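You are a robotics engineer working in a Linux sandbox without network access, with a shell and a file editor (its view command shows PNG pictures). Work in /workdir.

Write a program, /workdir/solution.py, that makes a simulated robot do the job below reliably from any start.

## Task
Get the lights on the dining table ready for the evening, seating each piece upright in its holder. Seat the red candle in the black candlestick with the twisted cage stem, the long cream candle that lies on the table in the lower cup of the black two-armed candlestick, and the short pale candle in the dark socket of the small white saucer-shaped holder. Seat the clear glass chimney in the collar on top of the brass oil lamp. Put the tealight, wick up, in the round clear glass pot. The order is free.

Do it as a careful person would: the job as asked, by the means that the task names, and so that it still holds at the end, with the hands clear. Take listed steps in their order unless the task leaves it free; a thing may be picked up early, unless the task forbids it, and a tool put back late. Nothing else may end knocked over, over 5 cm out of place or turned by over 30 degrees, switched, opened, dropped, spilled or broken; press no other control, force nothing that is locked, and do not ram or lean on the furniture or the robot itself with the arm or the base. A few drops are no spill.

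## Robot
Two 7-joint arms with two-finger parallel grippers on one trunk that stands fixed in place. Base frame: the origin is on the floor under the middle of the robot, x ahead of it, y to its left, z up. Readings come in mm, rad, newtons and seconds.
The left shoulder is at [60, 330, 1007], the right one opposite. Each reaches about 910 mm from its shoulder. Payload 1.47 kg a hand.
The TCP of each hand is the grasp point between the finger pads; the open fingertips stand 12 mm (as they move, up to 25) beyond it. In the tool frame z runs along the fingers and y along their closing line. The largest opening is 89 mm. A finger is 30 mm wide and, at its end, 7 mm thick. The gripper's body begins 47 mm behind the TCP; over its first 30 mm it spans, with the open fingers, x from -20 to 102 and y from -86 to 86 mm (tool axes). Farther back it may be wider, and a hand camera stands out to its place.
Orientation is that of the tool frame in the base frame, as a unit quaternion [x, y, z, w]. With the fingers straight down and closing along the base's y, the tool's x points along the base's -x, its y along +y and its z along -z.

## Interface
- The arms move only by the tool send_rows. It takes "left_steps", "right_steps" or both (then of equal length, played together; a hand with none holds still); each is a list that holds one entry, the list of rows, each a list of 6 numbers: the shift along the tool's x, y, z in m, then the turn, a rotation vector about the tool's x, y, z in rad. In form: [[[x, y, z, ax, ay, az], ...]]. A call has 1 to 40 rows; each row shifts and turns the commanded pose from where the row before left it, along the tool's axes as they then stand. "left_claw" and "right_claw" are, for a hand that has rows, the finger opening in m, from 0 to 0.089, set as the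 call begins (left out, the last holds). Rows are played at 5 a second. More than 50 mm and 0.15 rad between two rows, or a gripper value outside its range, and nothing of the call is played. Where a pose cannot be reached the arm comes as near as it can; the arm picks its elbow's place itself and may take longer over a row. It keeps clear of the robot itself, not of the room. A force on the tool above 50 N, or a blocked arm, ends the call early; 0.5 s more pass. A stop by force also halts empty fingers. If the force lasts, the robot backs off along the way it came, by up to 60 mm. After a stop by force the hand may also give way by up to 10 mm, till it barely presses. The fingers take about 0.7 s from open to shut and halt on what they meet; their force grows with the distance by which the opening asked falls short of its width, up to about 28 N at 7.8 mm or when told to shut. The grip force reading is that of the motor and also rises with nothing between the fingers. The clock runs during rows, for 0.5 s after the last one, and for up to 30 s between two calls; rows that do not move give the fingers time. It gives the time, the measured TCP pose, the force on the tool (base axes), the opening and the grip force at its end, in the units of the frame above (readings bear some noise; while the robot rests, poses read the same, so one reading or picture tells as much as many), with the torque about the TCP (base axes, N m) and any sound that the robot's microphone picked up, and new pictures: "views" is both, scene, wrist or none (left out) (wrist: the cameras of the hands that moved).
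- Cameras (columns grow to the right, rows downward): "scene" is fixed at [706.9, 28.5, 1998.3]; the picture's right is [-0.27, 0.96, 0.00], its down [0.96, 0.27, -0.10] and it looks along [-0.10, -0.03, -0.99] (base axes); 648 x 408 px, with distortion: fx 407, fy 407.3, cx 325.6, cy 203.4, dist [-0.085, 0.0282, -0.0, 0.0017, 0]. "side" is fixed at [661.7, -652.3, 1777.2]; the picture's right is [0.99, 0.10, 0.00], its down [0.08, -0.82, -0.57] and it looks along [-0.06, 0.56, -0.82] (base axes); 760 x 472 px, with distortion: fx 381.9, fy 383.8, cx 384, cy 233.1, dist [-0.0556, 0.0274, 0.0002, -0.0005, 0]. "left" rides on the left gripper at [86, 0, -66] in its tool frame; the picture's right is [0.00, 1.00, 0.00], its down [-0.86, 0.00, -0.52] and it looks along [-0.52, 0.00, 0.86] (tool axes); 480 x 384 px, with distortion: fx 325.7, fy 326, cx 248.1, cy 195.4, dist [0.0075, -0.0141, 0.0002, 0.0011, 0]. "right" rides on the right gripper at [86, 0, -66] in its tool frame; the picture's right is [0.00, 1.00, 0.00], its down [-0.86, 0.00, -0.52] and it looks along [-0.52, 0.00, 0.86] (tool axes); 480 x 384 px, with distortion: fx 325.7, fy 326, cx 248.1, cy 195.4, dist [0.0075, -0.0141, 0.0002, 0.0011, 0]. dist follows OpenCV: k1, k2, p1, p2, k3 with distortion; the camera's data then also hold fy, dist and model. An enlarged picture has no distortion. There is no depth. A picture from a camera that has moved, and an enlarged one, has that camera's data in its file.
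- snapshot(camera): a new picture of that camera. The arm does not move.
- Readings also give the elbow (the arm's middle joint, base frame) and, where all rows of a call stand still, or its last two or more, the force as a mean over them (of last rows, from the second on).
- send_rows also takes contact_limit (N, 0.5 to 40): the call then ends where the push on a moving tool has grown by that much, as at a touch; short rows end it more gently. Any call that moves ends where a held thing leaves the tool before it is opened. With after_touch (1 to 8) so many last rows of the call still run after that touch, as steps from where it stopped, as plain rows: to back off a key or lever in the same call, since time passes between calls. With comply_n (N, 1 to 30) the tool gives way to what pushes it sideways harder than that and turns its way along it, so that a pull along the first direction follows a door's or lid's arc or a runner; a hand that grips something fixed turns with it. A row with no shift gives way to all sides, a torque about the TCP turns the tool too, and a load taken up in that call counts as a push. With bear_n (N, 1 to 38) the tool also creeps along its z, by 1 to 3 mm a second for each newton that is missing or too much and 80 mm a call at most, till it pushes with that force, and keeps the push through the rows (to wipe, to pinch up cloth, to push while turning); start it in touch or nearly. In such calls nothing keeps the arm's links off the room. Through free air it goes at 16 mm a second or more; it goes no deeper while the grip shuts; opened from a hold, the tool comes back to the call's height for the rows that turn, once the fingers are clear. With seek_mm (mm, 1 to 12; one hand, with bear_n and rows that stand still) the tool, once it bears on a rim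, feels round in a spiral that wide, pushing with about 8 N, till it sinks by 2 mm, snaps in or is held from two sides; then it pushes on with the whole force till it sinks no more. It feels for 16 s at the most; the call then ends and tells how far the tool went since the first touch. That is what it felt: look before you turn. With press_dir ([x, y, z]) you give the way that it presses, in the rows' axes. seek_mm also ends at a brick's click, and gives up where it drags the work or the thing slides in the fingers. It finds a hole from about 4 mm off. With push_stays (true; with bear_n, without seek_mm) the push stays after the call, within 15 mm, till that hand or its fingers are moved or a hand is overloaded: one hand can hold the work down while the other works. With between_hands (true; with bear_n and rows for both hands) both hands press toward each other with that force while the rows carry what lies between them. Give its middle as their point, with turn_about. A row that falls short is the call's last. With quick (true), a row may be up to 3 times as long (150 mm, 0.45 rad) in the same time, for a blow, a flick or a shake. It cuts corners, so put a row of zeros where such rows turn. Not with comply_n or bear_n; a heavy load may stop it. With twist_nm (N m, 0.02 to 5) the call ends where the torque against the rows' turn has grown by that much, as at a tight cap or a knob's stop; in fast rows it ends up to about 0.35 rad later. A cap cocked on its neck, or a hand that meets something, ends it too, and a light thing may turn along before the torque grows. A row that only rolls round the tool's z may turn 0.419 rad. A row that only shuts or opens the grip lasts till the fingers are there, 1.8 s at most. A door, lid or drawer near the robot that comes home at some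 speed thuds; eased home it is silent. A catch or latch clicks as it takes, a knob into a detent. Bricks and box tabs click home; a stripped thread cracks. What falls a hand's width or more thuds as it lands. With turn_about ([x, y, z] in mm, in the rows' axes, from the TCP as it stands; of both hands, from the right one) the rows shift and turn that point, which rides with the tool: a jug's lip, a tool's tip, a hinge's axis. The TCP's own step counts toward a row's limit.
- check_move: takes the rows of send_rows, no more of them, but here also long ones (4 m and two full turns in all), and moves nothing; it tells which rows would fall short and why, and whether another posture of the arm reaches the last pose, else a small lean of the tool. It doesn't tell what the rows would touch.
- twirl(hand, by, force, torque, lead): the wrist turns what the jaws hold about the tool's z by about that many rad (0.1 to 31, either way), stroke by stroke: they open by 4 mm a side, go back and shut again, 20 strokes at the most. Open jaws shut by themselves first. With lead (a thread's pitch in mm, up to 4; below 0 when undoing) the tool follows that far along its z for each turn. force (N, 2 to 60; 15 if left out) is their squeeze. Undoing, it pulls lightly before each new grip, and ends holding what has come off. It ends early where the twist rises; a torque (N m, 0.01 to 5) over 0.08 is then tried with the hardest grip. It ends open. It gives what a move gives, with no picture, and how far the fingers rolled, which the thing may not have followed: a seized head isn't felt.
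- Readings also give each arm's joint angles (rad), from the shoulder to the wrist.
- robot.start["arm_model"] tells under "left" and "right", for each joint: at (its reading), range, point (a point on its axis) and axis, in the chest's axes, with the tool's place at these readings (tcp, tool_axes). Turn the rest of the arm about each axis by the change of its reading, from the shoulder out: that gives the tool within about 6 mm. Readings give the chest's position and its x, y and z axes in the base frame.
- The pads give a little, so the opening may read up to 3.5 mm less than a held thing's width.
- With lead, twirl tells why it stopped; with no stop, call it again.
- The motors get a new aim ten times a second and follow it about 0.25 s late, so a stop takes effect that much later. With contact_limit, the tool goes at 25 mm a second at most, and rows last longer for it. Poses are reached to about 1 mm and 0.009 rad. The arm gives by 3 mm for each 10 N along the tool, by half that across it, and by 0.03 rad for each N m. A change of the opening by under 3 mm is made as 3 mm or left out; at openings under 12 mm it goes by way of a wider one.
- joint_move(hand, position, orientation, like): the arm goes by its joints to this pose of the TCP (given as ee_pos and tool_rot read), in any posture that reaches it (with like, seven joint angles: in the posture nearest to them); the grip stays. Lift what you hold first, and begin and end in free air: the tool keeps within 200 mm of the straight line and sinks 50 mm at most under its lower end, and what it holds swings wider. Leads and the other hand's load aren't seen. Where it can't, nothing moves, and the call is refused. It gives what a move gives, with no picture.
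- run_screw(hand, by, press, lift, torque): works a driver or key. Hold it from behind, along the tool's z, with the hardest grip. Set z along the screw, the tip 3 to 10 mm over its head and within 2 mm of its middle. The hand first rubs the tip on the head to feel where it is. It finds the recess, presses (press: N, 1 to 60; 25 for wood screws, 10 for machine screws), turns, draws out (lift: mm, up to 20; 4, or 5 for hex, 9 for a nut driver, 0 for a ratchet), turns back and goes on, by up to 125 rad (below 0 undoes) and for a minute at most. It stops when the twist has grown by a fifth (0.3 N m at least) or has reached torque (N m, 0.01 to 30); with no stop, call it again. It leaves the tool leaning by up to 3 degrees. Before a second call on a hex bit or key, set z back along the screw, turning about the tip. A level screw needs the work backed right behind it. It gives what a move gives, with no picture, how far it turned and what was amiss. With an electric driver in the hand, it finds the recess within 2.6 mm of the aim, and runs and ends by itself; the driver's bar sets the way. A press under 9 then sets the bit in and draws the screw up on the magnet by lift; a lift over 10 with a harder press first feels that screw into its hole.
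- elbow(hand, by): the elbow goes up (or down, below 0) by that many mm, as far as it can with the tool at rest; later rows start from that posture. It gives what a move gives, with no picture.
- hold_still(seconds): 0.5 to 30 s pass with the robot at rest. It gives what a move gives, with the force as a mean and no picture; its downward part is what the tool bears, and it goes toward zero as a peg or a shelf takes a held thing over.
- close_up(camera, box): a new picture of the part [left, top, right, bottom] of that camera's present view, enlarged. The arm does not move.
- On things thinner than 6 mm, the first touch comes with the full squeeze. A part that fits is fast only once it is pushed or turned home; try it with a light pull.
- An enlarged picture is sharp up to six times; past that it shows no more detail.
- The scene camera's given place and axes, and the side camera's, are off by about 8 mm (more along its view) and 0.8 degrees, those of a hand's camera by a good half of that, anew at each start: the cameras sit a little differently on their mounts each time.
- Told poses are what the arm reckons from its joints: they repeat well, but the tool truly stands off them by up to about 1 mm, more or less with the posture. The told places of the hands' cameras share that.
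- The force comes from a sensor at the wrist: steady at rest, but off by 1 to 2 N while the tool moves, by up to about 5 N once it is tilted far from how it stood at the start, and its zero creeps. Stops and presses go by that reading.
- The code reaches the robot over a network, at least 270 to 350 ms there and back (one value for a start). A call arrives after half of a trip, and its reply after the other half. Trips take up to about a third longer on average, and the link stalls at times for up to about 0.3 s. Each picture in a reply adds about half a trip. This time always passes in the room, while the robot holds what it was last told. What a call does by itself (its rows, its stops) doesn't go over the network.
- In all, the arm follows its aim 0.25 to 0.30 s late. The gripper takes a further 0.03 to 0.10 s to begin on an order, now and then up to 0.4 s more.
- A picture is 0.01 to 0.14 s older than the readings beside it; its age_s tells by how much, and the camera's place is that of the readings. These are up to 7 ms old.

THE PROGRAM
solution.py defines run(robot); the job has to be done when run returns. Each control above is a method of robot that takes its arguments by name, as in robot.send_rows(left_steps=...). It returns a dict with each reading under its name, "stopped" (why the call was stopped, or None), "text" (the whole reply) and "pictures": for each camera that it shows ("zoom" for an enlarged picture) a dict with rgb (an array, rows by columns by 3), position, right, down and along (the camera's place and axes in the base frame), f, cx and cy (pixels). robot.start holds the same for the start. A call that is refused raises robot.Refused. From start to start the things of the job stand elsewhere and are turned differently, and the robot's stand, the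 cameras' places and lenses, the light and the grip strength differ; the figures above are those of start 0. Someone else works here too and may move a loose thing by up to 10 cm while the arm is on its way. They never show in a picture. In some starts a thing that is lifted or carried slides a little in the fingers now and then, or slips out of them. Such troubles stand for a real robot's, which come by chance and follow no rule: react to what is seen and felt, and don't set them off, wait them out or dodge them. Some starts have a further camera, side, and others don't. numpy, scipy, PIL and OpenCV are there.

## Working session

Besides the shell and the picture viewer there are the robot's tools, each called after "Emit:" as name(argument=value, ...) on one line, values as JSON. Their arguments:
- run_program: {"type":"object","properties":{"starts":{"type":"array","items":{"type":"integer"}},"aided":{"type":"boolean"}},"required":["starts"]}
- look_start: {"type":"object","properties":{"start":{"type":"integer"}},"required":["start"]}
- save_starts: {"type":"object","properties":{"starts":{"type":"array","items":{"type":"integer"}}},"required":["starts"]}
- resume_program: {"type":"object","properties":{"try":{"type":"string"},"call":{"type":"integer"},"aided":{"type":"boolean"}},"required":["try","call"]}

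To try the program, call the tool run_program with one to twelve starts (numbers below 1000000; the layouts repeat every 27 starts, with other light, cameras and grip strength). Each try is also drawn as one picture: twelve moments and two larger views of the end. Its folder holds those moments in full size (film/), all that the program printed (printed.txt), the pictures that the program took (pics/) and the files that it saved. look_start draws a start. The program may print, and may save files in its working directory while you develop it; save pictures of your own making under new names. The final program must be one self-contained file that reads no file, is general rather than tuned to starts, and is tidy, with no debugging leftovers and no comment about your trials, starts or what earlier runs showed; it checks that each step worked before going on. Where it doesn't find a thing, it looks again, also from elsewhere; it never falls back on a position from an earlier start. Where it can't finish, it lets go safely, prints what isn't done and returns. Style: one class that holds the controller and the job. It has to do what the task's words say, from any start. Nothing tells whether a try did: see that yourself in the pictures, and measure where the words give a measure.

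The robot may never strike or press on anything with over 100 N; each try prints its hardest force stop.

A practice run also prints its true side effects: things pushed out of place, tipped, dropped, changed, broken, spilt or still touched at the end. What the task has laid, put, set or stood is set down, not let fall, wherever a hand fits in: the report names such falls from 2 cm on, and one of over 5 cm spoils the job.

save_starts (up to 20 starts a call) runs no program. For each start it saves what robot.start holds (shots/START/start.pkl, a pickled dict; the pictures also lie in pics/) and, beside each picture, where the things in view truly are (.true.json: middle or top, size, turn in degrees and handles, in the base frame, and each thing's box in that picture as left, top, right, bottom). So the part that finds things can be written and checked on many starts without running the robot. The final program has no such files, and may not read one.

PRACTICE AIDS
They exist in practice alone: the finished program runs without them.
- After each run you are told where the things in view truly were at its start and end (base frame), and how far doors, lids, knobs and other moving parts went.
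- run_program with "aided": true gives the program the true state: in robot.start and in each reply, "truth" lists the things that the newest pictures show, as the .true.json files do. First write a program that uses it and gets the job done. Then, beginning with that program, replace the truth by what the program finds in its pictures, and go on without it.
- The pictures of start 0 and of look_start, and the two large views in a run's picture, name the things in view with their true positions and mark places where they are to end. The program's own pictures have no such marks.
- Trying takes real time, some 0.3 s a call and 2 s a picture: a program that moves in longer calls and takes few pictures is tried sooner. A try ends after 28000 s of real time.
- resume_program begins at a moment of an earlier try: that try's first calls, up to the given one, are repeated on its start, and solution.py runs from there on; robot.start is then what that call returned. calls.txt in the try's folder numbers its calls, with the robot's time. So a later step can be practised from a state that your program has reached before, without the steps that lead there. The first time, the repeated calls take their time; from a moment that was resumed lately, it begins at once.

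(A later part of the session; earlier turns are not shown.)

```bash
cd /workdir && cat src/4plan.py src/3d_survey.py
```

```text
    # ---------------------------------------------------------------- planning

    def grasp(self, name, thing, style):
        """The tool pose on a piece for a style of grasp: (lean toward the foot, distance from it, heading).

        On a lying piece the heading is 0 for the camera on the foot's side, or half a turn for the other side.
        """
        lean, along, angle = style
        foot, axis = thing["foot"], thing["axis"]
        lying = rest_of(thing) == LYING
        if name == "tealight" and not lying:
            axes = tool_frame(np.cos(lean) * heading(angle) - np.sin(lean) * UP, UP + heading(angle))
            return self.middle(name, thing) + (along - 7.5) * UP - axes @ [-11, 0, fingertip(37)], axes
        inward, camera_side = (-UP, -np.cos(angle) * axis) if lying else (heading(angle), -axis)
        axes = tool_frame(np.cos(lean) * tool_frame(axis, inward)[:, 0] - np.sin(lean) * axis, camera_side)
        tcp = foot + along * axis - 6 * axes[:, 2]
        corner = tcp[2] + fingertip(PIECES[name]["width"]) * axes[2, 2] - 15 * abs(axes[2, 0])
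        return tcp + max(self.table + 2 - corner, 0) / axes[2, 2] * axes[:, 2] if corner < self.table + 2 else tcp, axes

    def grasp_styles(self, name, thing):
        """Ways to take a piece for seating it, grouped by how it then sits in the hand, each group with a cost."""
        lying = rest_of(thing) == LYING
        if name == "tealight" and lying:
            return [(0, [(np.radians(33), 7.5, np.pi)])]
        if name == "tealight":
            choices = [(68, 5, 0), (60, 5, 0.5), (78, 5, 0.8), (52, 5, 1.3), (44, 7, 2.6), (40, 8, 4)]
        elif name == "chimney":
            choices = [(42, 120, 0), (32, 120, 0.4), (50, 130, 0.6), (20, 125, 1)]
        else:
            choices = [(35, 75, 0), (28, 75, 0.2), (35, 60, 0.7), (20, 75, 0.8), (28, 100, 1.5)]
        headings = [0.0] if lying else np.radians(np.arange(-90, 91, 15))
        return [(cost, [(np.radians(lean), along, angle) for angle in headings]) for lean, along, cost in choices]

    @staticmethod
    def load_in(name, thing, pose):
        """The piece as a load of a hand that grips it at this pose."""
        tcp, axes = pose
        return dict(name=name, foot=axes.T @ (thing["foot"] - tcp), axis=axes.T @ thing["axis"],
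                    width=PIECES[name]["width"], sag=SAG * hangs(name, thing))

    @staticmethod
    def holding(load, foot, axis, toward):
        """The tool pose that holds the load at this foot and axis, with the fingers pointing that way."""
        axes = tool_frame(axis, toward) @ tool_frame(load["axis"], UP).T
        return foot - axes @ load["foot"], axes

    def seat_of(self, name):
        holder = PIECES[name]["holder"]
        return self.things[holder]["foot"] + HOLDERS[holder]["seat"] * UP

    def over_rim(self, load, angle, height, back=0.0):
        """The tool pose that holds the load upright over its holder's rim, with the fingers at this heading.

        The tealight is held a little beyond the pot's middle, where the hand gets in deepest.
        """
        holder = PIECES[load["name"]]["holder"]
        beyond = 10 * (holder == "pot") - back
        foot = self.things[holder]["foot"] + (HOLDERS[holder]["rim"] + height) * UP + beyond * heading(angle)
        return self.holding(load, foot, UP, heading(angle))

    def before_rim(self, load, angle):
        """The tool pose from which a holder is approached."""
        return self.over_rim(load, angle, 40 + load["sag"], 70 + load["sag"])

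    def bearing(self, hand, name):
        """The heading from a hand's shoulder to a thing."""
        x, y, _ = self.things[name]["foot"] - self.arms[hand]["point"][0]
        return np.arctan2(y, x)

    def plan_seating(self, hand, load, near):
        """(cost, heading, joint angles over the rim) of the best way to seat a load, or None."""
        holder = PIECES[load["name"]]["holder"]
        angles = self.bearing(hand, holder) + np.radians(np.arange(-48, 49, 8))
        room = dict(gap=load["width"] + PLAY, load=load, touch=holder)
        if holder == "pot":
            extra, depth, room["skip"] = 0, -58 * load["axis"][2], holder
        else:
            extra = 2 * np.maximum(0.8 - np.abs(angles - self.bearing(OTHER[hand], holder)), 0)
            depth = HOLDERS[holder]["rim"] - HOLDERS[holder]["seat"]
        above = [self.over_rim(load, angle, 25 + load["sag"]) for angle in angles]
        joints, cost = self.postures(hand, above, near, **room)
        cost += extra
        for best in np.argsort(cost)[:6]:
            ends = self.over_rim(load, angles[best], -depth - 3), self.before_rim(load, angles[best])
            if np.isfinite(cost[best]) and all(self.line_is_free(hand, joints[best], above[best], end, **room)
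                                               for end in ends):
                return cost[best], angles[best], joints[best]
        return None

    def can_seat(self, name):
        """Whether a hand could seat a piece, wherever it had got it from."""
        thing = dict(self.things[name], axis=UP)
        return any(self.plan_seating(hand, self.load_in(name, thing, self.grasp(name, thing, styles[0])), REST)
                   for hand, (_, styles) in product(HANDS, self.grasp_styles(name, thing)))

    def pinch(self, angle, side, lean):
        """The tool pose with the fingers astride the pot's wall, on its left or right as seen along a heading.

        The part of the pads that is below the rim is centred on the wall's bulge, so that the pot does not roll.
        """
        way, outward = heading(angle), heading(angle + side * np.pi / 2)
        wall = unit(UP + 0.135 * outward)
        axes = tool_frame(np.cos(lean) * way - np.sin(lean) * wall, wall)
        rim = self.things["pot"]["foot"] + HOLDERS["pot"]["rim"] * UP + 57.5 * outward
        return rim + 18 * (way / np.tan(2 * lean) - wall) - axes @ [-15, 0, fingertip(0)], axes

    @staticmethod
    def swung(pose, pivot, twist):
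        """A tool pose turned about a point."""
        return pivot + turned(twist) @ (pose[0] - pivot), turned(twist) @ pose[1]

    def plan_pinching(self, moves):
        """(cost, style of pinch, joint angles, move) for the best of these moves of the pot, or None.

        A move is (hand, cost, shift, twist about the pot's middle after the shift).
        """
        room, plans = dict(gap=PINCH_GAP, load=None, skip="pot", touch="pot"), []
        inside = ["tealight"] if self.in_holder("tealight", self.things["tealight"]) else []
        for move in moves:
            hand, extra, shift, twist = move
            middle = self.things["pot"]["foot"] + shift + HOLDERS["pot"]["rim"] / 2 * UP
            track = middle + np.linspace(-0.5, 0.5, 4)[:, None] * HOLDERS["pot"]["rim"] * turned(twist)[:, 2]
            if self.distance_to(self.standing("pot", *inside), track).min() < 64:
                continue
            styles = [(self.bearing(hand, "pot") + side * swing, side, lean)
                      for side, swing, lean in product((1, -1), (0, 0.25, 0.5), np.radians([30, 40, 50]))]
            poses = [self.pinch(*style) for style in styles]
            joints, cost = self.postures(hand, poses, REST, **room)
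            for style, (tcp, axes), near, price in zip(styles, poses, joints, cost):
                ends = [(tcp + way, axes) for way in (60 * UP, shift, shift + 60 * UP)]
                ends.append(self.swung(ends[1], middle, twist))
                if np.isfinite(price) and all(self.line_is_free(hand, near, (tcp, axes), end, **room) for end in ends):
                    plans.append((price + extra, style, near, move))
        return min(plans, key=lambda plan: plan[0], default=None)

    def plan_taking(self, hand, name, thing, styles):
        """(cost, style, joint angles at the grasp) of the best of these grasps, or None."""
        poses = [self.grasp(name, thing, style) for style in styles]
        room = dict(gap=PIECES[name]["width"] + PLAY, load=None, skip=name, touch=name)
        joints, cost = self.postures(hand, poses, REST, **room)
        for best in np.argsort(cost)[:4]:
            tcp, axes = poses[best]
            ends = self.hover(name, thing, poses[best]), (tcp + (LIFT + SAG * hangs(name, thing)) * UP, axes)
            if np.isfinite(cost[best]) and all(self.line_is_free(hand, joints[best], poses[best], end, **room)
                                               for end in ends):
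                return cost[best], styles[best], joints[best]
        return None

    @staticmethod
    def hover(name, thing, pose, part=1.0):
        """The pose from which a grasp is approached, or a part of the way there."""
        tcp, axes = pose
        return tcp + part * (-130 * axes[:, 2] if hangs(name, thing) else 90 * unit(UP - 0.6 * axes[:, 2])), axes

    def plan_direct(self, name, thing):
        """The best (cost, hand, style, joint angles) to take a piece so that it can be seated, or None."""
        plans = []
        for hand, (extra, styles) in product(HANDS, self.grasp_styles(name, thing)):
            if plans and extra > min(plan[0] for plan in plans):
                continue
            taking = self.plan_taking(hand, name, thing, styles)
            seating = taking and self.plan_seating(
                hand, self.load_in(name, thing, self.grasp(name, thing, taking[1])), taking[2])
            if seating:
                plans.append((extra + taking[0] + seating[0], hand, *taking[1:]))
        return min(plans, key=lambda plan: plan[0], default=None)

    def plan_rest(self, hand, load, near):
        """(cost, thing, pose, joint angles) to put a load on the table where it is easy to take for seating.

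        Candles are laid down. Anything else is stood up if the fingers point toward its foot, else laid down.
        """
        name = load["name"]
        lying = "candle" in name or load["axis"][2] > -0.3
        places = self.table_points((self.table_edge + 65, -420), (self.table_edge + 260, 430), 40).reshape(-1, 3)
        turns = np.radians(np.arange(0, 360, 45) if lying else [-30, 30])
        feet, axes, ways = self.resting(name, np.repeat(places, len(turns), 0), np.tile(turns, len(places)),
                                        LYING if lying else STANDING)
        points = feet[:, None] + np.linspace(0, PIECES[name]["length"], 9)[:, None] * axes[:, None]
        free = self.distance_to(self.standing(name), points).min(1) - PIECES[name]["radius"]
        free = np.minimum(free, points[..., 0].min(1) - self.table_edge - 25)
        things = [dict(zip(POSE, pose)) for pose, room in zip(zip(feet, axes, ways), free) if room > 25]
        if not things:
            return None
        poses = [self.holding(load, thing["foot"], thing["axis"], -UP if lying else thing["way"]) for thing in things]
        now = self.forward(hand, near)
        effort = [np.linalg.norm(tcp - now[0][0]) / 300 + Rotation.from_matrix(now[1][0].T @ tool).magnitude() / 1.5
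                  for tcp, tool in poses]
        chosen = np.argsort(effort)[:200]
        room = dict(gap=load["width"] + PLAY, load=load, touch=name)
        joints, cost = self.postures(hand, [poses[k] for k in chosen], near, **room)
        cost += np.take(effort, chosen) / 2
        again = np.full(len(chosen), 8.0)
        for taker in HANDS if PIECES[name]["holder"] in self.things else ():
            for _, styles in self.grasp_styles(name, things[0]):
                grasps = [self.grasp(name, things[k], styles[len(styles) // 2]) for k in chosen]
                if self.plan_seating(taker, self.load_in(name, things[chosen[0]], grasps[0]), REST):
                    again = np.minimum(again, self.postures(taker, grasps, REST, gap=load["width"] + PLAY, load=None,
                                                            skip=name, touch=name)[1])
                    break
        for best in np.argsort(cost + 1.5 * again)[:6]:
            tcp, tool = poses[chosen[best]]
            above = tcp + (80 + load["sag"]) * UP, tool
            if np.isfinite(cost[best]) and self.line_is_free(hand, joints[best], (tcp, tool), above, **room):
                return cost[best] + again[best], things[chosen[best]], (tcp, tool), joints[best]
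        return None

    @staticmethod
    def relay_styles(name, thing):
        """Groups of ways to take a piece for putting it down elsewhere, each group with a cost.

        A tealight on its edge is stood up at once if it can be, and else first put down facing another way.
        """
        length, headings = PIECES[name]["length"], np.radians(np.arange(-120, 121, 8))
        if rest_of(thing) == STANDING:
            return [(0, list(product(np.radians([22, 30, 40, 55, 70, 85]), [max(length - 35, 5)], headings)))]
        if rest_of(thing) == UPTURNED:
            return [(0, list(product(np.radians([28, 33]), [6], headings)))]
        if name == "tealight":
            return [(0, list(product(np.radians([25, 33, 40]), [length / 2], [np.pi]))),
                    (20, list(product(np.radians([12, 0, -15, -30]), [length / 2], [0, np.pi])))]
        alongs = [110, 140] if name == "chimney" else length * np.array([0.5, 0.33, 0.67, 0.16, 0.84])
        return [(0, [(lean, along, np.pi * (lean < 0))
                     for lean, along in product(np.radians([5, 20, 40, -5, -20, -40]), alongs)])]

    def plan_relay(self, name, thing):
        """The best (cost, hand, style, joint angles) to take a piece only to put it down elsewhere, or None."""
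        plans = []
        for hand, (extra, styles) in product(HANDS, self.relay_styles(name, thing)):
            taking = self.plan_taking(hand, name, thing, styles)
            rest = taking and self.plan_rest(
                hand, self.load_in(name, thing, self.grasp(name, thing, taking[1])), taking[2])
            if rest and self.plan_direct(name, rest[1]):
                plans.append((extra + taking[0] + rest[0], hand, *taking[1:]))
        return min(plans, key=lambda plan: plan[0], default=None)

    def plan_watching(self, hand, angle):
        """Joint angles from which the other hand's camera sees a hand's load and its holder from the side.

        After setbacks the place varies, for another background.
        """
        load, watcher = self.held[hand], OTHER[hand]
        holder = PIECES[load["name"]]["holder"]
        rim = self.things[holder]["foot"] + HOLDERS[holder]["rim"] * UP
        arm, radii = self.arm_spheres(hand, self.joints(hand), self.gap(hand), None)
        poses, extra = [], []
        for swing, dip, distance, down in product((45, 60, 75, 90, 105), (22, 35, 48), (300, 400, 520), (UP, -UP)):
            way = heading(angle + np.radians(swing if watcher == "right" else -swing))
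            at = rim + 60 * UP + distance * (np.sin(np.radians(dip)) * UP - np.cos(np.radians(dip)) * way)
            targets = rim + np.array([0, 50, 140])[:, None, None] * UP
            lines = targets + np.linspace(65 / distance, 1, 25)[:, None] * (at - targets)
            open_air = np.minimum(self.distance_to(self.standing(), lines),
                                  (np.linalg.norm(lines[:, :, None] - arm[0], axis=3) - radii).min(2)).min(1)
            poses.append(self.camera_pose(at, rim + 60 * UP, down))
            extra.append(((swing - 90) / 35) ** 2 + ((dip - 32) / 25) ** 2 + distance / 400
                         + np.maximum(25 - open_air, 0) @ [0.08, 0.08, 0.03])
        extra += self.random.uniform(0, 1.5 * self.setbacks[load["name"]], len(extra))
        order = np.argsort(extra)
        joints, cost = self.postures(watcher, [poses[k] for k in order])
        cost += np.take(extra, order)
        if not np.isfinite(cost.min()):
            raise RuntimeError(f"the {watcher} hand finds no place to watch from")
        return joints[cost.argmin()]

    # ---------------------------------------------------------------- looking

    def camera_pose(self, at, aim, down):
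        """The tool pose that puts the hand's camera there, looking at a point, with the picture's down that way."""
        along, down, right = tool_frame(np.subtract(aim, at), down).T[[2, 0, 1]]
        axes = np.column_stack([-right, down, along]) @ LENS_AXES.T
        return at - axes @ LENS, axes

    def overview(self):
        """Two enlarged views of the table from the scene camera."""
        return [self.photograph("scene", [(x, y, self.table) for x in (470, 1020) for y in span])
                for span in ((-620, 60), (-120, 560))]

    def survey(self, shift):
        """Views of the whole work area from the empty hands and from above."""
        views = []
        hands = [hand for hand in HANDS if not self.held[hand]]
        for hand in hands:
            self.park(hand)
        for hand in hands:
            side = 1 if hand == "left" else -1
            self.set_fingers(hand, 89)
            for at, aim, roll in SURVEY:
                pose = self.camera_pose(np.add(at, shift) * (1, side, 1),
                                        (*np.add(aim, shift[:2]) * (1, side), self.table),
                                        -heading(side * np.radians(roll)))
                joints, cost = self.postures(hand, [pose])
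                if np.isfinite(cost[0]):
                    self.travel(hand, joints[0])
                    views.append(self.photograph(hand))
            self.park(hand)
        return views + self.overview()

    def look_around(self, wanted):
        """Survey the table, from other places again while one of these things is not found."""
        for shift in SURVEY_SHIFTS:
            views = self.survey(shift)
            if not self.handled:
                views = self.calibrate(views)
                self.table_edge = self.find_table_edge(views)
            self.watch(views)
            for name in (name for name in CLEAR if name in self.doubted):
                thing = self.orient(name, self.find(name, views)[1], views)
                if not thing and name in self.handled:
                    thing = self.find_in_holder(name, views)
                if thing:
                    self.put(name, thing)
                    self.judge(name)
            if self.doubted.isdisjoint(wanted):
                break

    def find_in_holder(self, name, views, hand=None):
        """A piece's pose in its holder, or None if the views do not show it there."""
        if PIECES.get(name, {}).get("holder") not in self.things:
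            return None
        seat = self.seat_of(name)
        if name == "tealight":
            thing = self.find(name, views, seat, hand)[1]
            return thing if thing and self.in_holder(name, thing) else None
        feet, axes = np.tile(seat, (len(AROUND), 1)), unit(UP + 1.5 * AROUND / PIECES[name]["length"])
        guess = dict(foot=seat, axis=UP, way=UP)
        masks = [self.usable(view, name, seat) for view in views]
        scores = self.score(views, masks, self.visible_edges(name, guess), feet, axes, axes, 4)[0]
        best = (scores - np.minimum(2 * np.hypot(*axes[:, :2].T), 0.15)).argmax()
        score, seen, thing = self.refine(name, dict(guess, axis=axes[best]), views, hand, loose=True)
        self.debug = score, seen, thing
        return thing if score > 0.3 and seen > 0.5 and self.in_holder(name, thing) else None

    def judge(self, name):
        """Count a piece as seated only while it is known to stand upright in its holder."""
        thing = self.things[name]
        if self.in_holder(name, thing) and thing["axis"][2] > np.cos(np.radians(8)):
            self.seated.add(name)
        else:
            self.seated.discard(name)

    def watch(self, views):
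        """Follow up any thing that the views show to have left its place."""
        for name in self.standing(*self.seated, *self.doubted):
            score, seen = self.rate(name, self.things[name], views)
            if seen > 0.5 and score < 0.7 * CLEAR[name]:
                other_score, other = self.find(name, views, self.middle(name, self.things[name]))
                if other_score > score + 0.25 and (other := self.orient(name, other, views)):
                    self.put(name, other)

    def slid(self, hand, slides):
        """The foot and axis of a hand's load for rows of slides in the fingers.

        A slide is a shift down the load's axis, a shift across it and a swing about the closing line, which the
        pads allow, and then a shift along that line and a swing against the pads, which they hardly do.
        """
        piece, (tcp, axes) = self.carried(hand), self.pose(hand)
        reach, across = (tcp - piece["foot"]) @ piece["axis"], np.cross(axes[:, 1], piece["axis"])
        down, aside, swing, shift, rock = np.split(slides, 5, -1)
        axis = piece["axis"] @ turned(swing * axes[:, 1] + rock * across).swapaxes(-1, -2)
        return piece["foot"] + reach * piece["axis"] + aside * across + shift * axes[:, 1] - (reach + down) * axis, axis

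    def rate_slides(self, hand, slides, views, widths):
        """How well the views show a hand's load after each of these slides, with a discount for large ones."""
        name, (feet, axes) = self.held[hand]["name"], self.slid(hand, slides)
        masks = [self.usable(view, name, self.pose(hand)[0], PIECES[name]["holder"]) for view in views]
        scores = [self.score([view], [mask], self.raised_edges(name), feet, axes, axes, width)[0]
                  for view, mask, width in zip(views, masks, widths)]
        return np.mean(scores, 0) - 0.05 * np.minimum(np.linalg.norm(slides[:, :3] / (8, 6, 0.1), axis=1), 2)

    def measure(self, hand, views):
        """Find how the load sits in the fingers and where its holder is; gives whether both were seen.

        The views are the hand's own and one from the side.
        """
        name = self.held[hand]["name"]
        holder = PIECES[name]["holder"]
        edges, stand, top = self.raised_edges(name), self.things[holder], self.edges[holder]
        top = top[np.abs(top[:, 1] - HOLDERS[holder]["seat"]) < 40]
        masks = [self.usable(view, name, self.pose(hand)[0], holder) for view in views]
        holder_masks = [self.usable(view, holder, self.seat_of(name)) for view in views]
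        scores = self.rate_slides(hand, SLIDES, views, (1.0, 2.5))
        guess, results = np.zeros(5), []
        for _ in range(4):
            parts = [(edges, masks, lambda x, guess=guess: (*self.slid(hand, guess + x[:5]), UP, x[5])),
                     (top, holder_masks, lambda x: (stand["foot"] + x[6:9], UP, stand["way"], x[9]))]
            x, shares, righted = self.fit(views, parts, [4, 4, 0.04, 0.3, 0.004, 0.2, 3, 3, 2, 0.1], hand)
            slide = guess + x[:5]
            results.append((self.rate_slides(hand, slide[None], righted, (0.7, 1.5))[0], shares[1], slide, x[6:9]))
            scores[np.linalg.norm((SLIDES - guess)[:, :3] / (5, 5, 0.08), axis=1) < 1] = -1
            guess = SLIDES[scores.argmax()]
        score, share, slide, shift = max(results, key=lambda result: result[0])
        self.debug = results, score, share, slide, shift
        if score < 0.25 or share < 0.2:
            return False
        (tcp, axes), (foot, axis) = self.pose(hand), self.slid(hand, slide)
        self.held[hand].update(foot=axes.T @ (foot - tcp), axis=axes.T @ axis, sag=0.0)
        self.put(holder, dict(stand, foot=stand["foot"] + shift))
        return True
```

```bash
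cd /workdir && cat src/3c_find.py src/2move.py
```

```text
    # ---------------------------------------------------------------- outlines

    @staticmethod
    def edge_points(name):
        """A table of the points that may lie on a thing's outline.

        Columns: radius, height, angle, the slopes of the faces below and above, how many of those two must
        face the camera, the offset of the part, and its kind. A row with -1 faces lies on a side, and its
        angle tells which.
        """
        rows, flat = [], 30.0

        def add_ring(kind, radius, height, below, above, faces, offset=0):
            count = int(np.clip(radius, 14, 48))
            rows.extend((radius, height, 2 * np.pi * (k + 0.5) / count, below, above, faces, offset, kind)
                        for k in range(count))

        for kind, profile, offset in (part for part in SHAPES[name] if part[0] is not None):
            slopes = [(r1 - r0) / (z1 - z0) for (r0, z0), (r1, z1) in zip(profile, profile[1:])]
            for (radius, height), below, above in zip(profile, [flat] + slopes, slopes + [-flat]):
                if below > above:
                    add_ring(kind, radius, height, below, above, 1, offset)
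            for a, b, slope in zip(profile, profile[1:], slopes):
                count = int((b[1] - a[1]) / 6)
                rows.extend((*(np.array(a) + (k + 0.5) / count * np.subtract(b, a)), side, slope, slope, -1,
                             offset, kind) for k in range(count) for side in (1, -1))
        for rim in RIMS.get(name, []):
            add_ring(*rim)
        return np.array(rows)

    @staticmethod
    def outline(view, edges, feet, axes, ways):
        """For rows of poses: each edge point, its outward direction across the view, and whether it is an edge."""
        radius, height, angle, below, above, faces, offset = edges[:, :7].T
        axis = axes[:, None]
        base = feet[:, None] + offset[:, None] * ways[:, None]
        to_camera = view["at"] - base
        level = (to_camera * axis).sum(2)
        to_camera = to_camera - level[..., None] * axis
        distance = np.linalg.norm(to_camera, axis=2) + 1e-6
        toward = to_camera / distance[..., None]
        beside = np.cross(axis, toward)
        level = level - height
        graze = (radius + below * level) / distance
        side = faces < 0
        angle = np.where(side, angle * np.arccos(graze.clip(-1, 1)), angle)
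        cos, sin = np.cos(angle)[..., None], np.sin(angle)[..., None]
        radial = cos * toward + sin * beside
        points = base + height[:, None] * axis + radius[:, None] * radial
        facing = sum(distance * cos[..., 0] - radius - slope * level > 0 for slope in (below, above))
        rise = sum(slope / np.hypot(1, slope) for slope in (below, above)) * (faces == 1)
        spread = sum(1 / np.hypot(1, slope) for slope in (below, above))
        tangent = np.where(side[:, None], axis + below[:, None] * radial, cos * beside - sin * toward)
        across = unit(np.cross(tangent, points - view["at"]))
        across *= np.sign((across * (spread[:, None] * radial - rise[:, None] * axis)).sum(2, keepdims=True))
        valid = np.where(side, np.abs(graze) < 0.98, facing == faces)
        if np.any(edges[:, 7] == THICK_GLASS):
            girth, waist = edges[radius.argmax(), :2]
            part = (height - waist) / np.where(np.abs(level) < 1, 1, -level)
            crossing = (1 - part[..., None]) * radius[:, None] * radial + (part * distance)[..., None] * toward
            valid &= (edges[:, 7] == THROUGH_GLASS) | (radius == girth) | (np.linalg.norm(crossing, axis=2) > girth)
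        return points, across, valid

    def carried(self, hand, pose=None):
        """A hand's load as a thing in the base frame."""
        (tcp, axes), load = pose or self.pose(hand), self.held[hand]
        return dict(foot=tcp + axes @ load["foot"], axis=axes @ load["axis"], way=UP)

    def usable(self, view, name, at=None, behind=None):
        """The part of a view that is not taken up by the robot or by another thing, nearer than a point if given."""
        taken = view["hidden"].copy()
        depth = np.inf if at is None else np.linalg.norm(at - view["at"]) + 30
        for other, thing in {**self.things, **view["loads"]}.items():
            if other in (name, behind, "pot", "chimney"):
                continue
            frame = tool_frame(thing["axis"], thing["axis"][[1, 2, 0]] + [0.3, 0, 0])
            for _, profile, offset in SHAPES[other]:
                rings = np.vstack([self.ring(16) * (radius + 1.5) + height * UP for radius, height in profile])
                points = thing["foot"] + offset * thing["way"] + rings @ frame.T
                if np.linalg.norm(points - view["at"], axis=1).min() < depth:
                    self.paint(view, taken, points)
        return 1 - taken.astype(np.float32)

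    @staticmethod
    def evidence(inside, step, kinds):
        """How well the colours inside edges, and their steps from outside, agree with these kinds of edge."""
        agreement = (step * STEPS[kinds.astype(int)]).sum(-1)
        if np.any(kinds >= GLASS):
            tinted = np.maximum(np.abs(step[..., 0] - step[..., 1]) / 0.16, np.abs(step[..., 0]) / 0.8)
            return agreement * (3 - 2 * tinted).clip(0, 1)
        if np.any(kinds == WAX):
            pale = np.minimum((inside[..., 1] - inside[..., 0] + 0.24) / 0.1, (inside[..., 1] - 4) / 0.3)
            return agreement + pale.clip(0, 1) * np.maximum(4 * np.linalg.norm(step, axis=-1) - agreement, 0)
        if np.any(kinds == METAL):
            return agreement * np.where(kinds == METAL, (3 - 4 * step[..., 1]).clip(0, 1), 1)
        if np.any(kinds == BRASS):
            return np.where(kinds == BRASS, 2.5 * np.linalg.norm(step, axis=-1), agreement)
        return agreement

    def score(self, views, masks, edges, feet, axes, ways, width):
        """For rows of poses, how clearly the views show this outline (1 at best), and how many outlines they see."""
        total, count, full = np.zeros((3, len(feet)))
        for view, mask in zip(views, masks):
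            ends = self.project(view, feet + axes * np.percentile(edges[:, 1], [0, 50, 100])[:, None, None])
            near = np.flatnonzero((np.abs(ends / mask.shape[::-1] - 0.5) < 0.7).all(2).any(0))
            for part in np.array_split(near, len(near) // 2000 + 1) if len(near) else []:
                points, across, valid = self.outline(view, edges, feet[part], axes[part], ways[part])
                inner, outer = (self.project(view, points + sign * width * across) for sign in (-1, 1))
                seen = valid & (self.sample(mask, inner) + self.sample(mask, outer) > 1.99)
                inside, outside = self.sample(view["log"], inner), self.sample(view["log"], outer)
                total[part] += (self.evidence(inside, inside - outside, edges[:, 7]).clip(-1, 1) * seen).sum(1)
                count[part] += seen.sum(1)
                full[part] = np.maximum(full[part], valid.sum(1))
        return total / np.maximum(count, 0.45 * full * len(views) ** 0.5 + 1), count / np.maximum(full, 1)

    def nearest_edges(self, view, pixels, normals, kinds, reach):
        """The clearest edge along each normal within reach, and its strength."""
        offsets = np.arange(-reach - 1.5, reach + 1.6, 0.5)
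        profile = self.sample(view["rgb"], pixels[:, None] + offsets[:, None] * normals[:, None]) + 6
        level = np.sqrt(profile.min(1, keepdims=True) * profile.max(1, keepdims=True))
        strength = self.evidence(np.log(profile[:, :-4]), (profile[:, :-4] - profile[:, 4:]) / level, kinds[:, None])
        offsets = offsets[2:-2]
        peaks = (strength[:, 1:-1] >= strength[:, :-2]) & (strength[:, 1:-1] >= strength[:, 2:])
        best = (peaks * (np.tanh(strength / 2) * np.exp(-0.5 * (offsets / reach) ** 2))[:, 1:-1]).argmax(1) + 1
        before, peak, after = (strength[np.arange(len(best)), best + k] for k in (-1, 0, 1))
        shift = offsets[best] + 0.25 * ((after - before) / np.maximum(2 * peak - before - after, 1e-6)).clip(-1, 1)
        return pixels + shift[:, None] * normals, np.where((peak >= before) & (peak >= after), peak, 0)

    def fit(self, views, parts, spread, hand=None, reaches=(5, 2.5, 1.2, 1.2)):
        """Adjust poses to the edges in the views, in the frame of this hand's camera if a hand is named.

        Each part is (edge table, masks, build), where build turns a vector of adjustments, each expected
        within its spread, into (foot, axis, way, swell). Each view may also be a little out of place.
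        Gives the adjustments, for each part the share of its outline that was found, and the views put right.
        """
        count = len(spread)
        slack = [0.25 if view["camera"] == hand else 2.5 if hand else 0.8 for view in views]
        spread = np.r_[spread, np.repeat(slack, 3)]

        def trace(k, edges, build, x):
            foot, axis, way, swell = build(x[:count] * spread[:count])
            foot = foot + slack[k] * x[count + 3 * k:count + 3 * k + 3]
            swollen = edges + np.eye(edges.shape[1])[0] * swell
            points, across, valid = self.outline(views[k], swollen, foot[None], axis[None], way[None])
            pixels = self.project(views[k], points[0])
            return pixels, self.project(views[k], points[0] + across[0]) - pixels, valid[0]

        x, shares = np.zeros(len(spread)), np.zeros(len(parts))
        for reach in reaches:
            errors, slopes, owners, expected = [], [], [], np.ones(len(parts))
            for (p, (edges, masks, build)), k in product(enumerate(parts), range(len(views))):
                pixels, normals, valid = trace(k, edges, build, x)
                valid &= self.sample(masks[k], pixels + normals) + self.sample(masks[k], pixels - normals) > 1.99
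                if valid.sum() < 6:
                    continue
                expected[p] += valid.sum()
                scale, normals = np.median(np.linalg.norm(normals[valid], axis=1)), unit(normals)
                found, strength = self.nearest_edges(views[k], pixels, normals, edges[:, 7], max(2, reach * scale))
                valid &= strength > 0.2
                weights = normals * np.sqrt(strength.clip(0, 1))[:, None] / np.hypot(0.4, 0.3 * scale)
                rows = np.zeros((len(pixels), len(x)))
                for i in (*range(count), *range(count + 3 * k, count + 3 * k + 3)):
                    moved = trace(k, edges, build, x + 1e-3 * np.eye(len(x))[i])[0]
                    rows[:, i] = ((moved - pixels) * weights).sum(1) / 1e-3
                errors.append(((pixels - found) * weights).sum(1)[valid])
                slopes.append(rows[valid])
                owners += [p] * valid.sum()
            if len(owners) < 10:
                return np.zeros(count), np.zeros(len(parts)), views
            errors, slopes, change = np.concatenate(errors), np.vstack(slopes), np.zeros(len(x))
            for loose in np.geomspace(1.5 * reach, 1, 8):
                weight = 0.3 / (1 + ((errors + slopes @ change) / loose) ** 2)
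                change = -np.linalg.solve(slopes.T * weight @ slopes + np.eye(len(x)), slopes.T * weight @ errors + x)
            x = x + change
            shares = np.bincount(owners, np.abs(errors + slopes @ change) < 2, len(parts)) / expected
        x = x * spread
        return x[:count], shares, [dict(view, at=view["at"] - shift)
                                   for view, shift in zip(views, x[count:].reshape(-1, 3))]

    # ---------------------------------------------------------------- finding things

    @staticmethod
    def resting(name, places, angles, rest):
        """Feet, axes and directions of a thing that rests with its middle over these table points."""
        ways = np.column_stack([np.cos(angles), np.sin(angles), 0 * angles])
        half = PIECES.get(name, {}).get("length", 0) / 2
        height, slope = PIECES[name]["lying"] if rest == LYING else (half, rest)
        axes = unit(ways * (rest == LYING) + slope * UP)
        return places + height * UP - half * axes, axes, ways

    @staticmethod
    def middle(name, thing):
        return thing["foot"] + PIECES.get(name, {}).get("length", 0) / 2 * thing["axis"]

    def search(self, name, views, low, high, rest):
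        """The best-looking place of a thing within a rectangle of the table or in the pot: (score, thing)."""
        edges, masks, lying = self.resting_edges(name, rest), [self.usable(view, name) for view in views], rest == LYING

        def rate(places, angles, edges, width):
            return self.score(views, masks, edges, *self.resting(name, places, angles, rest), width)[0]

        places = self.table_points(np.maximum(low, (self.table_edge, -2000)), high, 6).reshape(-1, 3)
        for other in self.things:
            for x, y, radius, bottom, _ in self.cylinders(other) if other != name else []:
                if bottom < self.table + 5:
                    apart = radius if name == "tealight" else min(radius, 50) + 4
                    places = places[np.hypot(places[:, 0] - x, places[:, 1] - y) > apart]
        if name == "tealight" and "pot" in self.things:
            places = np.vstack([places, self.seat_of(name) + AROUND[np.linalg.norm(AROUND, axis=1) < 38]])
        if not len(places):
            return 0.0, None
        angles = np.zeros(len(places))
        if lying or name == "twin stick":
            core, period = edges[edges[:, 6] == 0], np.pi if "candle" in name else 2 * np.pi
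            if lying:
                core = core[np.abs(core[:, 1] - PIECES[name]["length"] / 2) < 40][::3]
            tried = np.arange(0, period, np.pi / 14) if lying else [0]
            first = np.max([rate(places, angles + angle, core, 4) for angle in tried], 0)
            places = places[np.argsort(-first)[:150 if lying else 40]]
            turns = np.arange(0, period, np.pi / 36)
            places, angles = np.repeat(places, len(turns), 0), np.tile(turns, len(places))
        scores = rate(places, angles, edges[::3] if len(edges) > 60 else edges, 4)
        picks = []
        for _ in range(6):
            picks.append(scores.argmax())
            scores[np.linalg.norm(places - places[picks[-1]], axis=1) < 15] = -1
        steps = np.arange(-4.5, 5, 1.5)
        nudges = np.array(list(product(steps, steps, (-0.03, 0, 0.03) if lying else (0,))))
        places = (places[picks][:, None] + nudges * [1, 1, 0]).reshape(-1, 3)
        angles = (angles[picks][:, None] + nudges[:, 2]).ravel()
        scores = rate(places, angles, edges, 2)
        best = scores.argmax()
        return scores[best], dict(zip(POSE, (part[best] for part in self.resting(name, places, angles, rest))))

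    def nudged(self, name, thing, shift, turn):
        """A thing shifted, and turned about its middle."""
        axis, way = thing["axis"] @ turned(turn).T, thing["way"] @ turned(turn).T
        return dict(foot=self.middle(name, thing) + shift - self.middle(name, dict(foot=0, axis=axis)),
                    axis=axis, way=way)

    def refine(self, name, thing, views, hand=None, loose=False):
        """A thing's pose adjusted to the views, flat on the table unless loose: (score, outlines seen, thing)."""
        def build(x):
            return *self.nudged(name, thing, x[:3], x[3:6]).values(), x[6]

        masks = [self.usable(view, name, thing["foot"]) for view in views]
        spread = [6, 6, 4, 0.08, 0.08, 0.08, 0.2] if loose else [6, 6, 1, 1e-5, 1e-5, 0.06, 0.2]
        x, _, views = self.fit(views, [(self.visible_edges(name, thing), masks, build)], spread, hand)
        rating = self.rate(name, self.nudged(name, thing, x[:3], x[3:6]), views)
        if not loose:
            x[2:5] = 0
        return *rating, self.nudged(name, thing, x[:3], x[3:6])

    def in_holder(self, name, thing):
        """Whether a piece's foot is within the rim of its holder."""
        holder = PIECES.get(name, {}).get("holder")
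        if holder not in self.things:
            return False
        offset = thing["foot"] - self.things[holder]["foot"]
        return (np.hypot(*offset[:2]) < (45 if holder == "pot" else 10)
                and HOLDERS[holder]["seat"] - 8 < offset[2] < HOLDERS[holder]["rim"])

    def resting_edges(self, name, rest):
        """A thing's edge table. The tealight's upright faces mirror the table, so its edges depend on how it rests."""
        edges = self.edges[name]
        return edges[np.isin(edges[:, 7], (PALE, MIRROR)) == (rest == LYING)] if name == "tealight" else edges

    def raised_edges(self, name):
        """The edge table of a long piece that is not seen against the table."""
        edges = self.edges[name].copy()
        edges[edges[:, 7] == PALE, 7] = WAX
        return edges

    def visible_edges(self, name, thing):
        """A thing's edge table without what its holder hides."""
        if name == "tealight" or not self.in_holder(name, thing):
            return self.resting_edges(name, rest_of(thing))
        return self.raised_edges(name)[self.edges[name][:, 1] > 25]

    def rate(self, name, thing, views):
        """How clearly the views show a thing in this pose, and how many of its outlines they see."""
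        masks = [self.usable(view, name, thing["foot"]) for view in views]
        return np.ravel(self.score(views, masks, self.visible_edges(name, thing),
                                   *(thing[key][None] for key in POSE), 2))

    def wick_contrast(self, name, end, outward, views):
        """How clearly the views show a thin line that stands out from this end of a candle."""
        contrasts = [0.0]
        for view in views:
            across = unit(np.cross(outward, view["at"] - end))
            points = end + np.arange(2, 6.1, 0.5)[:, None, None] * outward + np.arange(-5, 5.1, 0.5)[:, None] * across
            pixels = self.project(view, points)
            if self.sample(self.usable(view, name, end), pixels).min() > 0.99:
                shade = self.sample(view["log"], pixels)
                left, right = shade[:, 6:-6] - shade[:, :-12], shade[:, 6:-6] - shade[:, 12:]
                ridge = np.maximum(np.minimum(left, right), np.minimum(-left, -right))
                contrasts.append(np.median(ridge, 0).max())
        return np.mean(sorted(contrasts)[-2:])

    def wick_forward(self, name, thing, views):
        """The candle with its axis toward its wick, or None where the views do not tell."""
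        top = thing["foot"] + PIECES[name]["length"] * thing["axis"]
        ahead = self.wick_contrast(name, top, thing["axis"], views)
        behind = self.wick_contrast(name, thing["foot"], -thing["axis"], views)
        if abs(ahead - behind) < 0.06 + 0.5 * min(ahead, behind):
            return None
        return thing if ahead > behind else dict(foot=top, axis=-thing["axis"], way=-thing["way"])

    def find(self, name, views, around=None, hand=None):
        """Look for a thing on the table, everywhere or around a point: (score, thing), or (0, None)."""
        low, high = (self.table_edge, -600), (self.table_edge + 500, 560)
        if around is not None:
            low, high = around[:2] - 125, around[:2] + 125
        best = 0.0, None
        for rest in PIECES.get(name, {}).get("rests", (STANDING,)):
            toppled = name == "chimney" and name in self.handled and rest == LYING
            clear = CLEAR[name] - 0.12 * toppled
            score, thing = self.search(name, views, low, high, rest)
            if score > clear:
                score, _, thing = self.refine(name, thing, views, hand)
                if score > max(clear, best[0]):
                    best = score, thing
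                if score > clear + 0.15:
                    break
        return best

    def put(self, name, thing):
        """Note a thing's pose; a piece that is seated in it goes along."""
        for piece in self.seated:
            if PIECES[piece]["holder"] == name and name in self.things:
                self.things[piece]["foot"] = self.things[piece]["foot"] + thing["foot"] - self.things[name]["foot"]
        self.things[name] = thing
        self.doubted.discard(name)

    def relocate(self, name, views, hand=None):
        """Bring a thing's pose up to date; gives whether it has been moved."""
        old = self.things[name]
        score, seen, thing = self.refine(name, old, views, hand, loose=self.off_table(name, old))
        if score < 0.9 or "candle" in name:
            other_score, other = self.find(name, views, self.middle(name, old), hand)
            apart = other and np.linalg.norm(self.middle(name, other) - self.middle(name, old)) > 16
            if other_score > score + (0.08 if apart else 0.25):
                score, thing = other_score, self.orient(name, other, views)
        if thing is None or score < 0.22 * min(seen, 1):
            if all(view["camera"] != "scene" for view in views):
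                return self.relocate(name, views + self.overview(), hand)
            self.doubted.add(name)
            raise RuntimeError(f"the {name} is no longer where it was")
        self.put(name, thing)
        return (np.linalg.norm(thing["foot"] - old["foot"]) > 8
                or np.linalg.norm(thing["axis"] - old["axis"]) > 0.12)

    def off_table(self, name, thing):
        """Whether a piece rests on something else than the bare table."""
        if name not in PIECES:
            return False
        height = PIECES[name]["lying"][0] if rest_of(thing) == LYING else PIECES[name]["length"] / 2
        return abs(self.middle(name, thing)[2] - self.table - height) > 3

    def orient(self, name, thing, views):
        """A lying candle with its axis toward its wick, with a closer look if need be; None if that fails."""
        if not thing or "candle" not in name or rest_of(thing) != LYING:
            return thing
        ends = [thing["foot"] + along * thing["axis"] + corner
                for along in (0, PIECES[name]["length"]) for corner in 25 * self.ring(4)]
        return (self.wick_forward(name, thing, views)
                or self.wick_forward(name, thing, [self.photograph("scene", ends)]))

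    # ---------------------------------------------------------------- moving

    def call(self, control, **arguments):
        """Use one of the robot's controls and keep its readings."""
        try:
            reply = getattr(self.robot, control)(**arguments)
        except self.robot.Refused as refusal:
            raise RuntimeError(f"{control} was refused: {refusal}") from refusal
        self.state.update(reply)
        return reply

    def check_hold(self, hand):
        """Notice when the load has left the fingers."""
        load = self.held[hand]
        if load and self.gap(hand) < 0.5 * load["width"]:
            self.held[hand] = None
            self.things.pop(load["name"])
            self.doubted.add(load["name"])
            raise RuntimeError(f"the {load['name']} slipped out of the fingers")

    def travel(self, hand, goal, pose=None):
        """Go through free air to these joint angles, ending exactly at the pose if one is given."""
        for margin, over_table in ((30, True), (15, True), (20, False), (8, False)):
            path = self.find_path(hand, goal, margin, over_table)
            if path is not None:
                break
        else:
            raise RuntimeError(f"there is no free way for the {hand} arm")
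        splits = 0
        while path:
            tcp, tool = (part[0] for part in self.forward(hand, path[0])[:2])
            if pose is not None and len(path) == 1:
                tcp, tool = pose
            try:
                reply = self.call("joint_move", hand=hand, position=tcp.tolist(), like=path[0].tolist(),
                                  orientation=Rotation.from_matrix(tool).as_quat().tolist())
            except RuntimeError:
                if splits == 6:
                    raise
                splits += 1
                path.insert(0, (self.joints(hand) + path[0]) / 2)
                continue
            path.pop(0)
            self.check_hold(hand)
            if reply["stopped"]:
                raise RuntimeError(f"the {hand} arm was stopped: {reply['stopped']}")

    def travel_to(self, hand, pose, near):
        """Go through free air to a pose, in the posture that is nearest to these joint angles."""
        joints, cost = self.inverse(hand, pose[0][None], pose[1][None], [near])
        if not np.isfinite(cost[0]):
            raise RuntimeError(f"the {hand} arm cannot reach its goal")
        self.travel(hand, joints[0], pose)

    def shift(self, hand, legs, twist=(0, 0, 0), **options):
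        """Move the tool by (vector, row length) legs while it turns by a base-frame rotation vector."""
        axes = self.pose(hand)[1]
        steps = []
        for vector, row in legs:
            count = int(np.ceil(max(np.linalg.norm(vector) / row, np.linalg.norm(twist) / len(legs) / 0.08, 1)))
            steps += [np.asarray(vector, float) / count] * count
        turn = axes.T @ twist / len(steps)
        rows = []
        for step in steps:
            rows.append([*(axes.T @ step / 1000).tolist(), *turn.tolist()])
            axes = axes @ turned(turn)
        for first in range(0, len(rows), 40):
            reply = self.call("send_rows", **{hand + "_steps": [rows[first:first + 40]]}, **options)
            self.check_hold(hand)
            if reply["stopped"]:
                return reply["stopped"]
        return None

    def glide(self, hand, pose, row=20.0, **options):
        """Move the tool straight to a pose; gives the reason if it was stopped."""
        tcp, axes = self.pose(hand)
        twist = Rotation.from_matrix(pose[1] @ axes.T).as_rotvec()
        return self.shift(hand, [(pose[0] - tcp, row)], twist, **options)

    def glide_freely(self, hand, pose, row=12.0):
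        """Glide where nothing should be in the way."""
        stopped = self.glide(hand, pose, row, contact_limit=8)
        if stopped:
            raise RuntimeError(f"the {hand} hand met something: {stopped}")

    def set_fingers(self, hand, gap):
        self.call("send_rows", **{hand + "_steps": [[[0.0] * 6] * 3], hand + "_claw": gap / 1000})

    def park(self, hand):
        goal = REST + [-0.15, 0, 0, 0, 0, 0, 0]
        goal[6] = np.clip(self.joints(hand)[6], -2, 2)
        if np.abs(self.joints(hand) - goal).max() > 0.1:
            self.travel(hand, goal)
```

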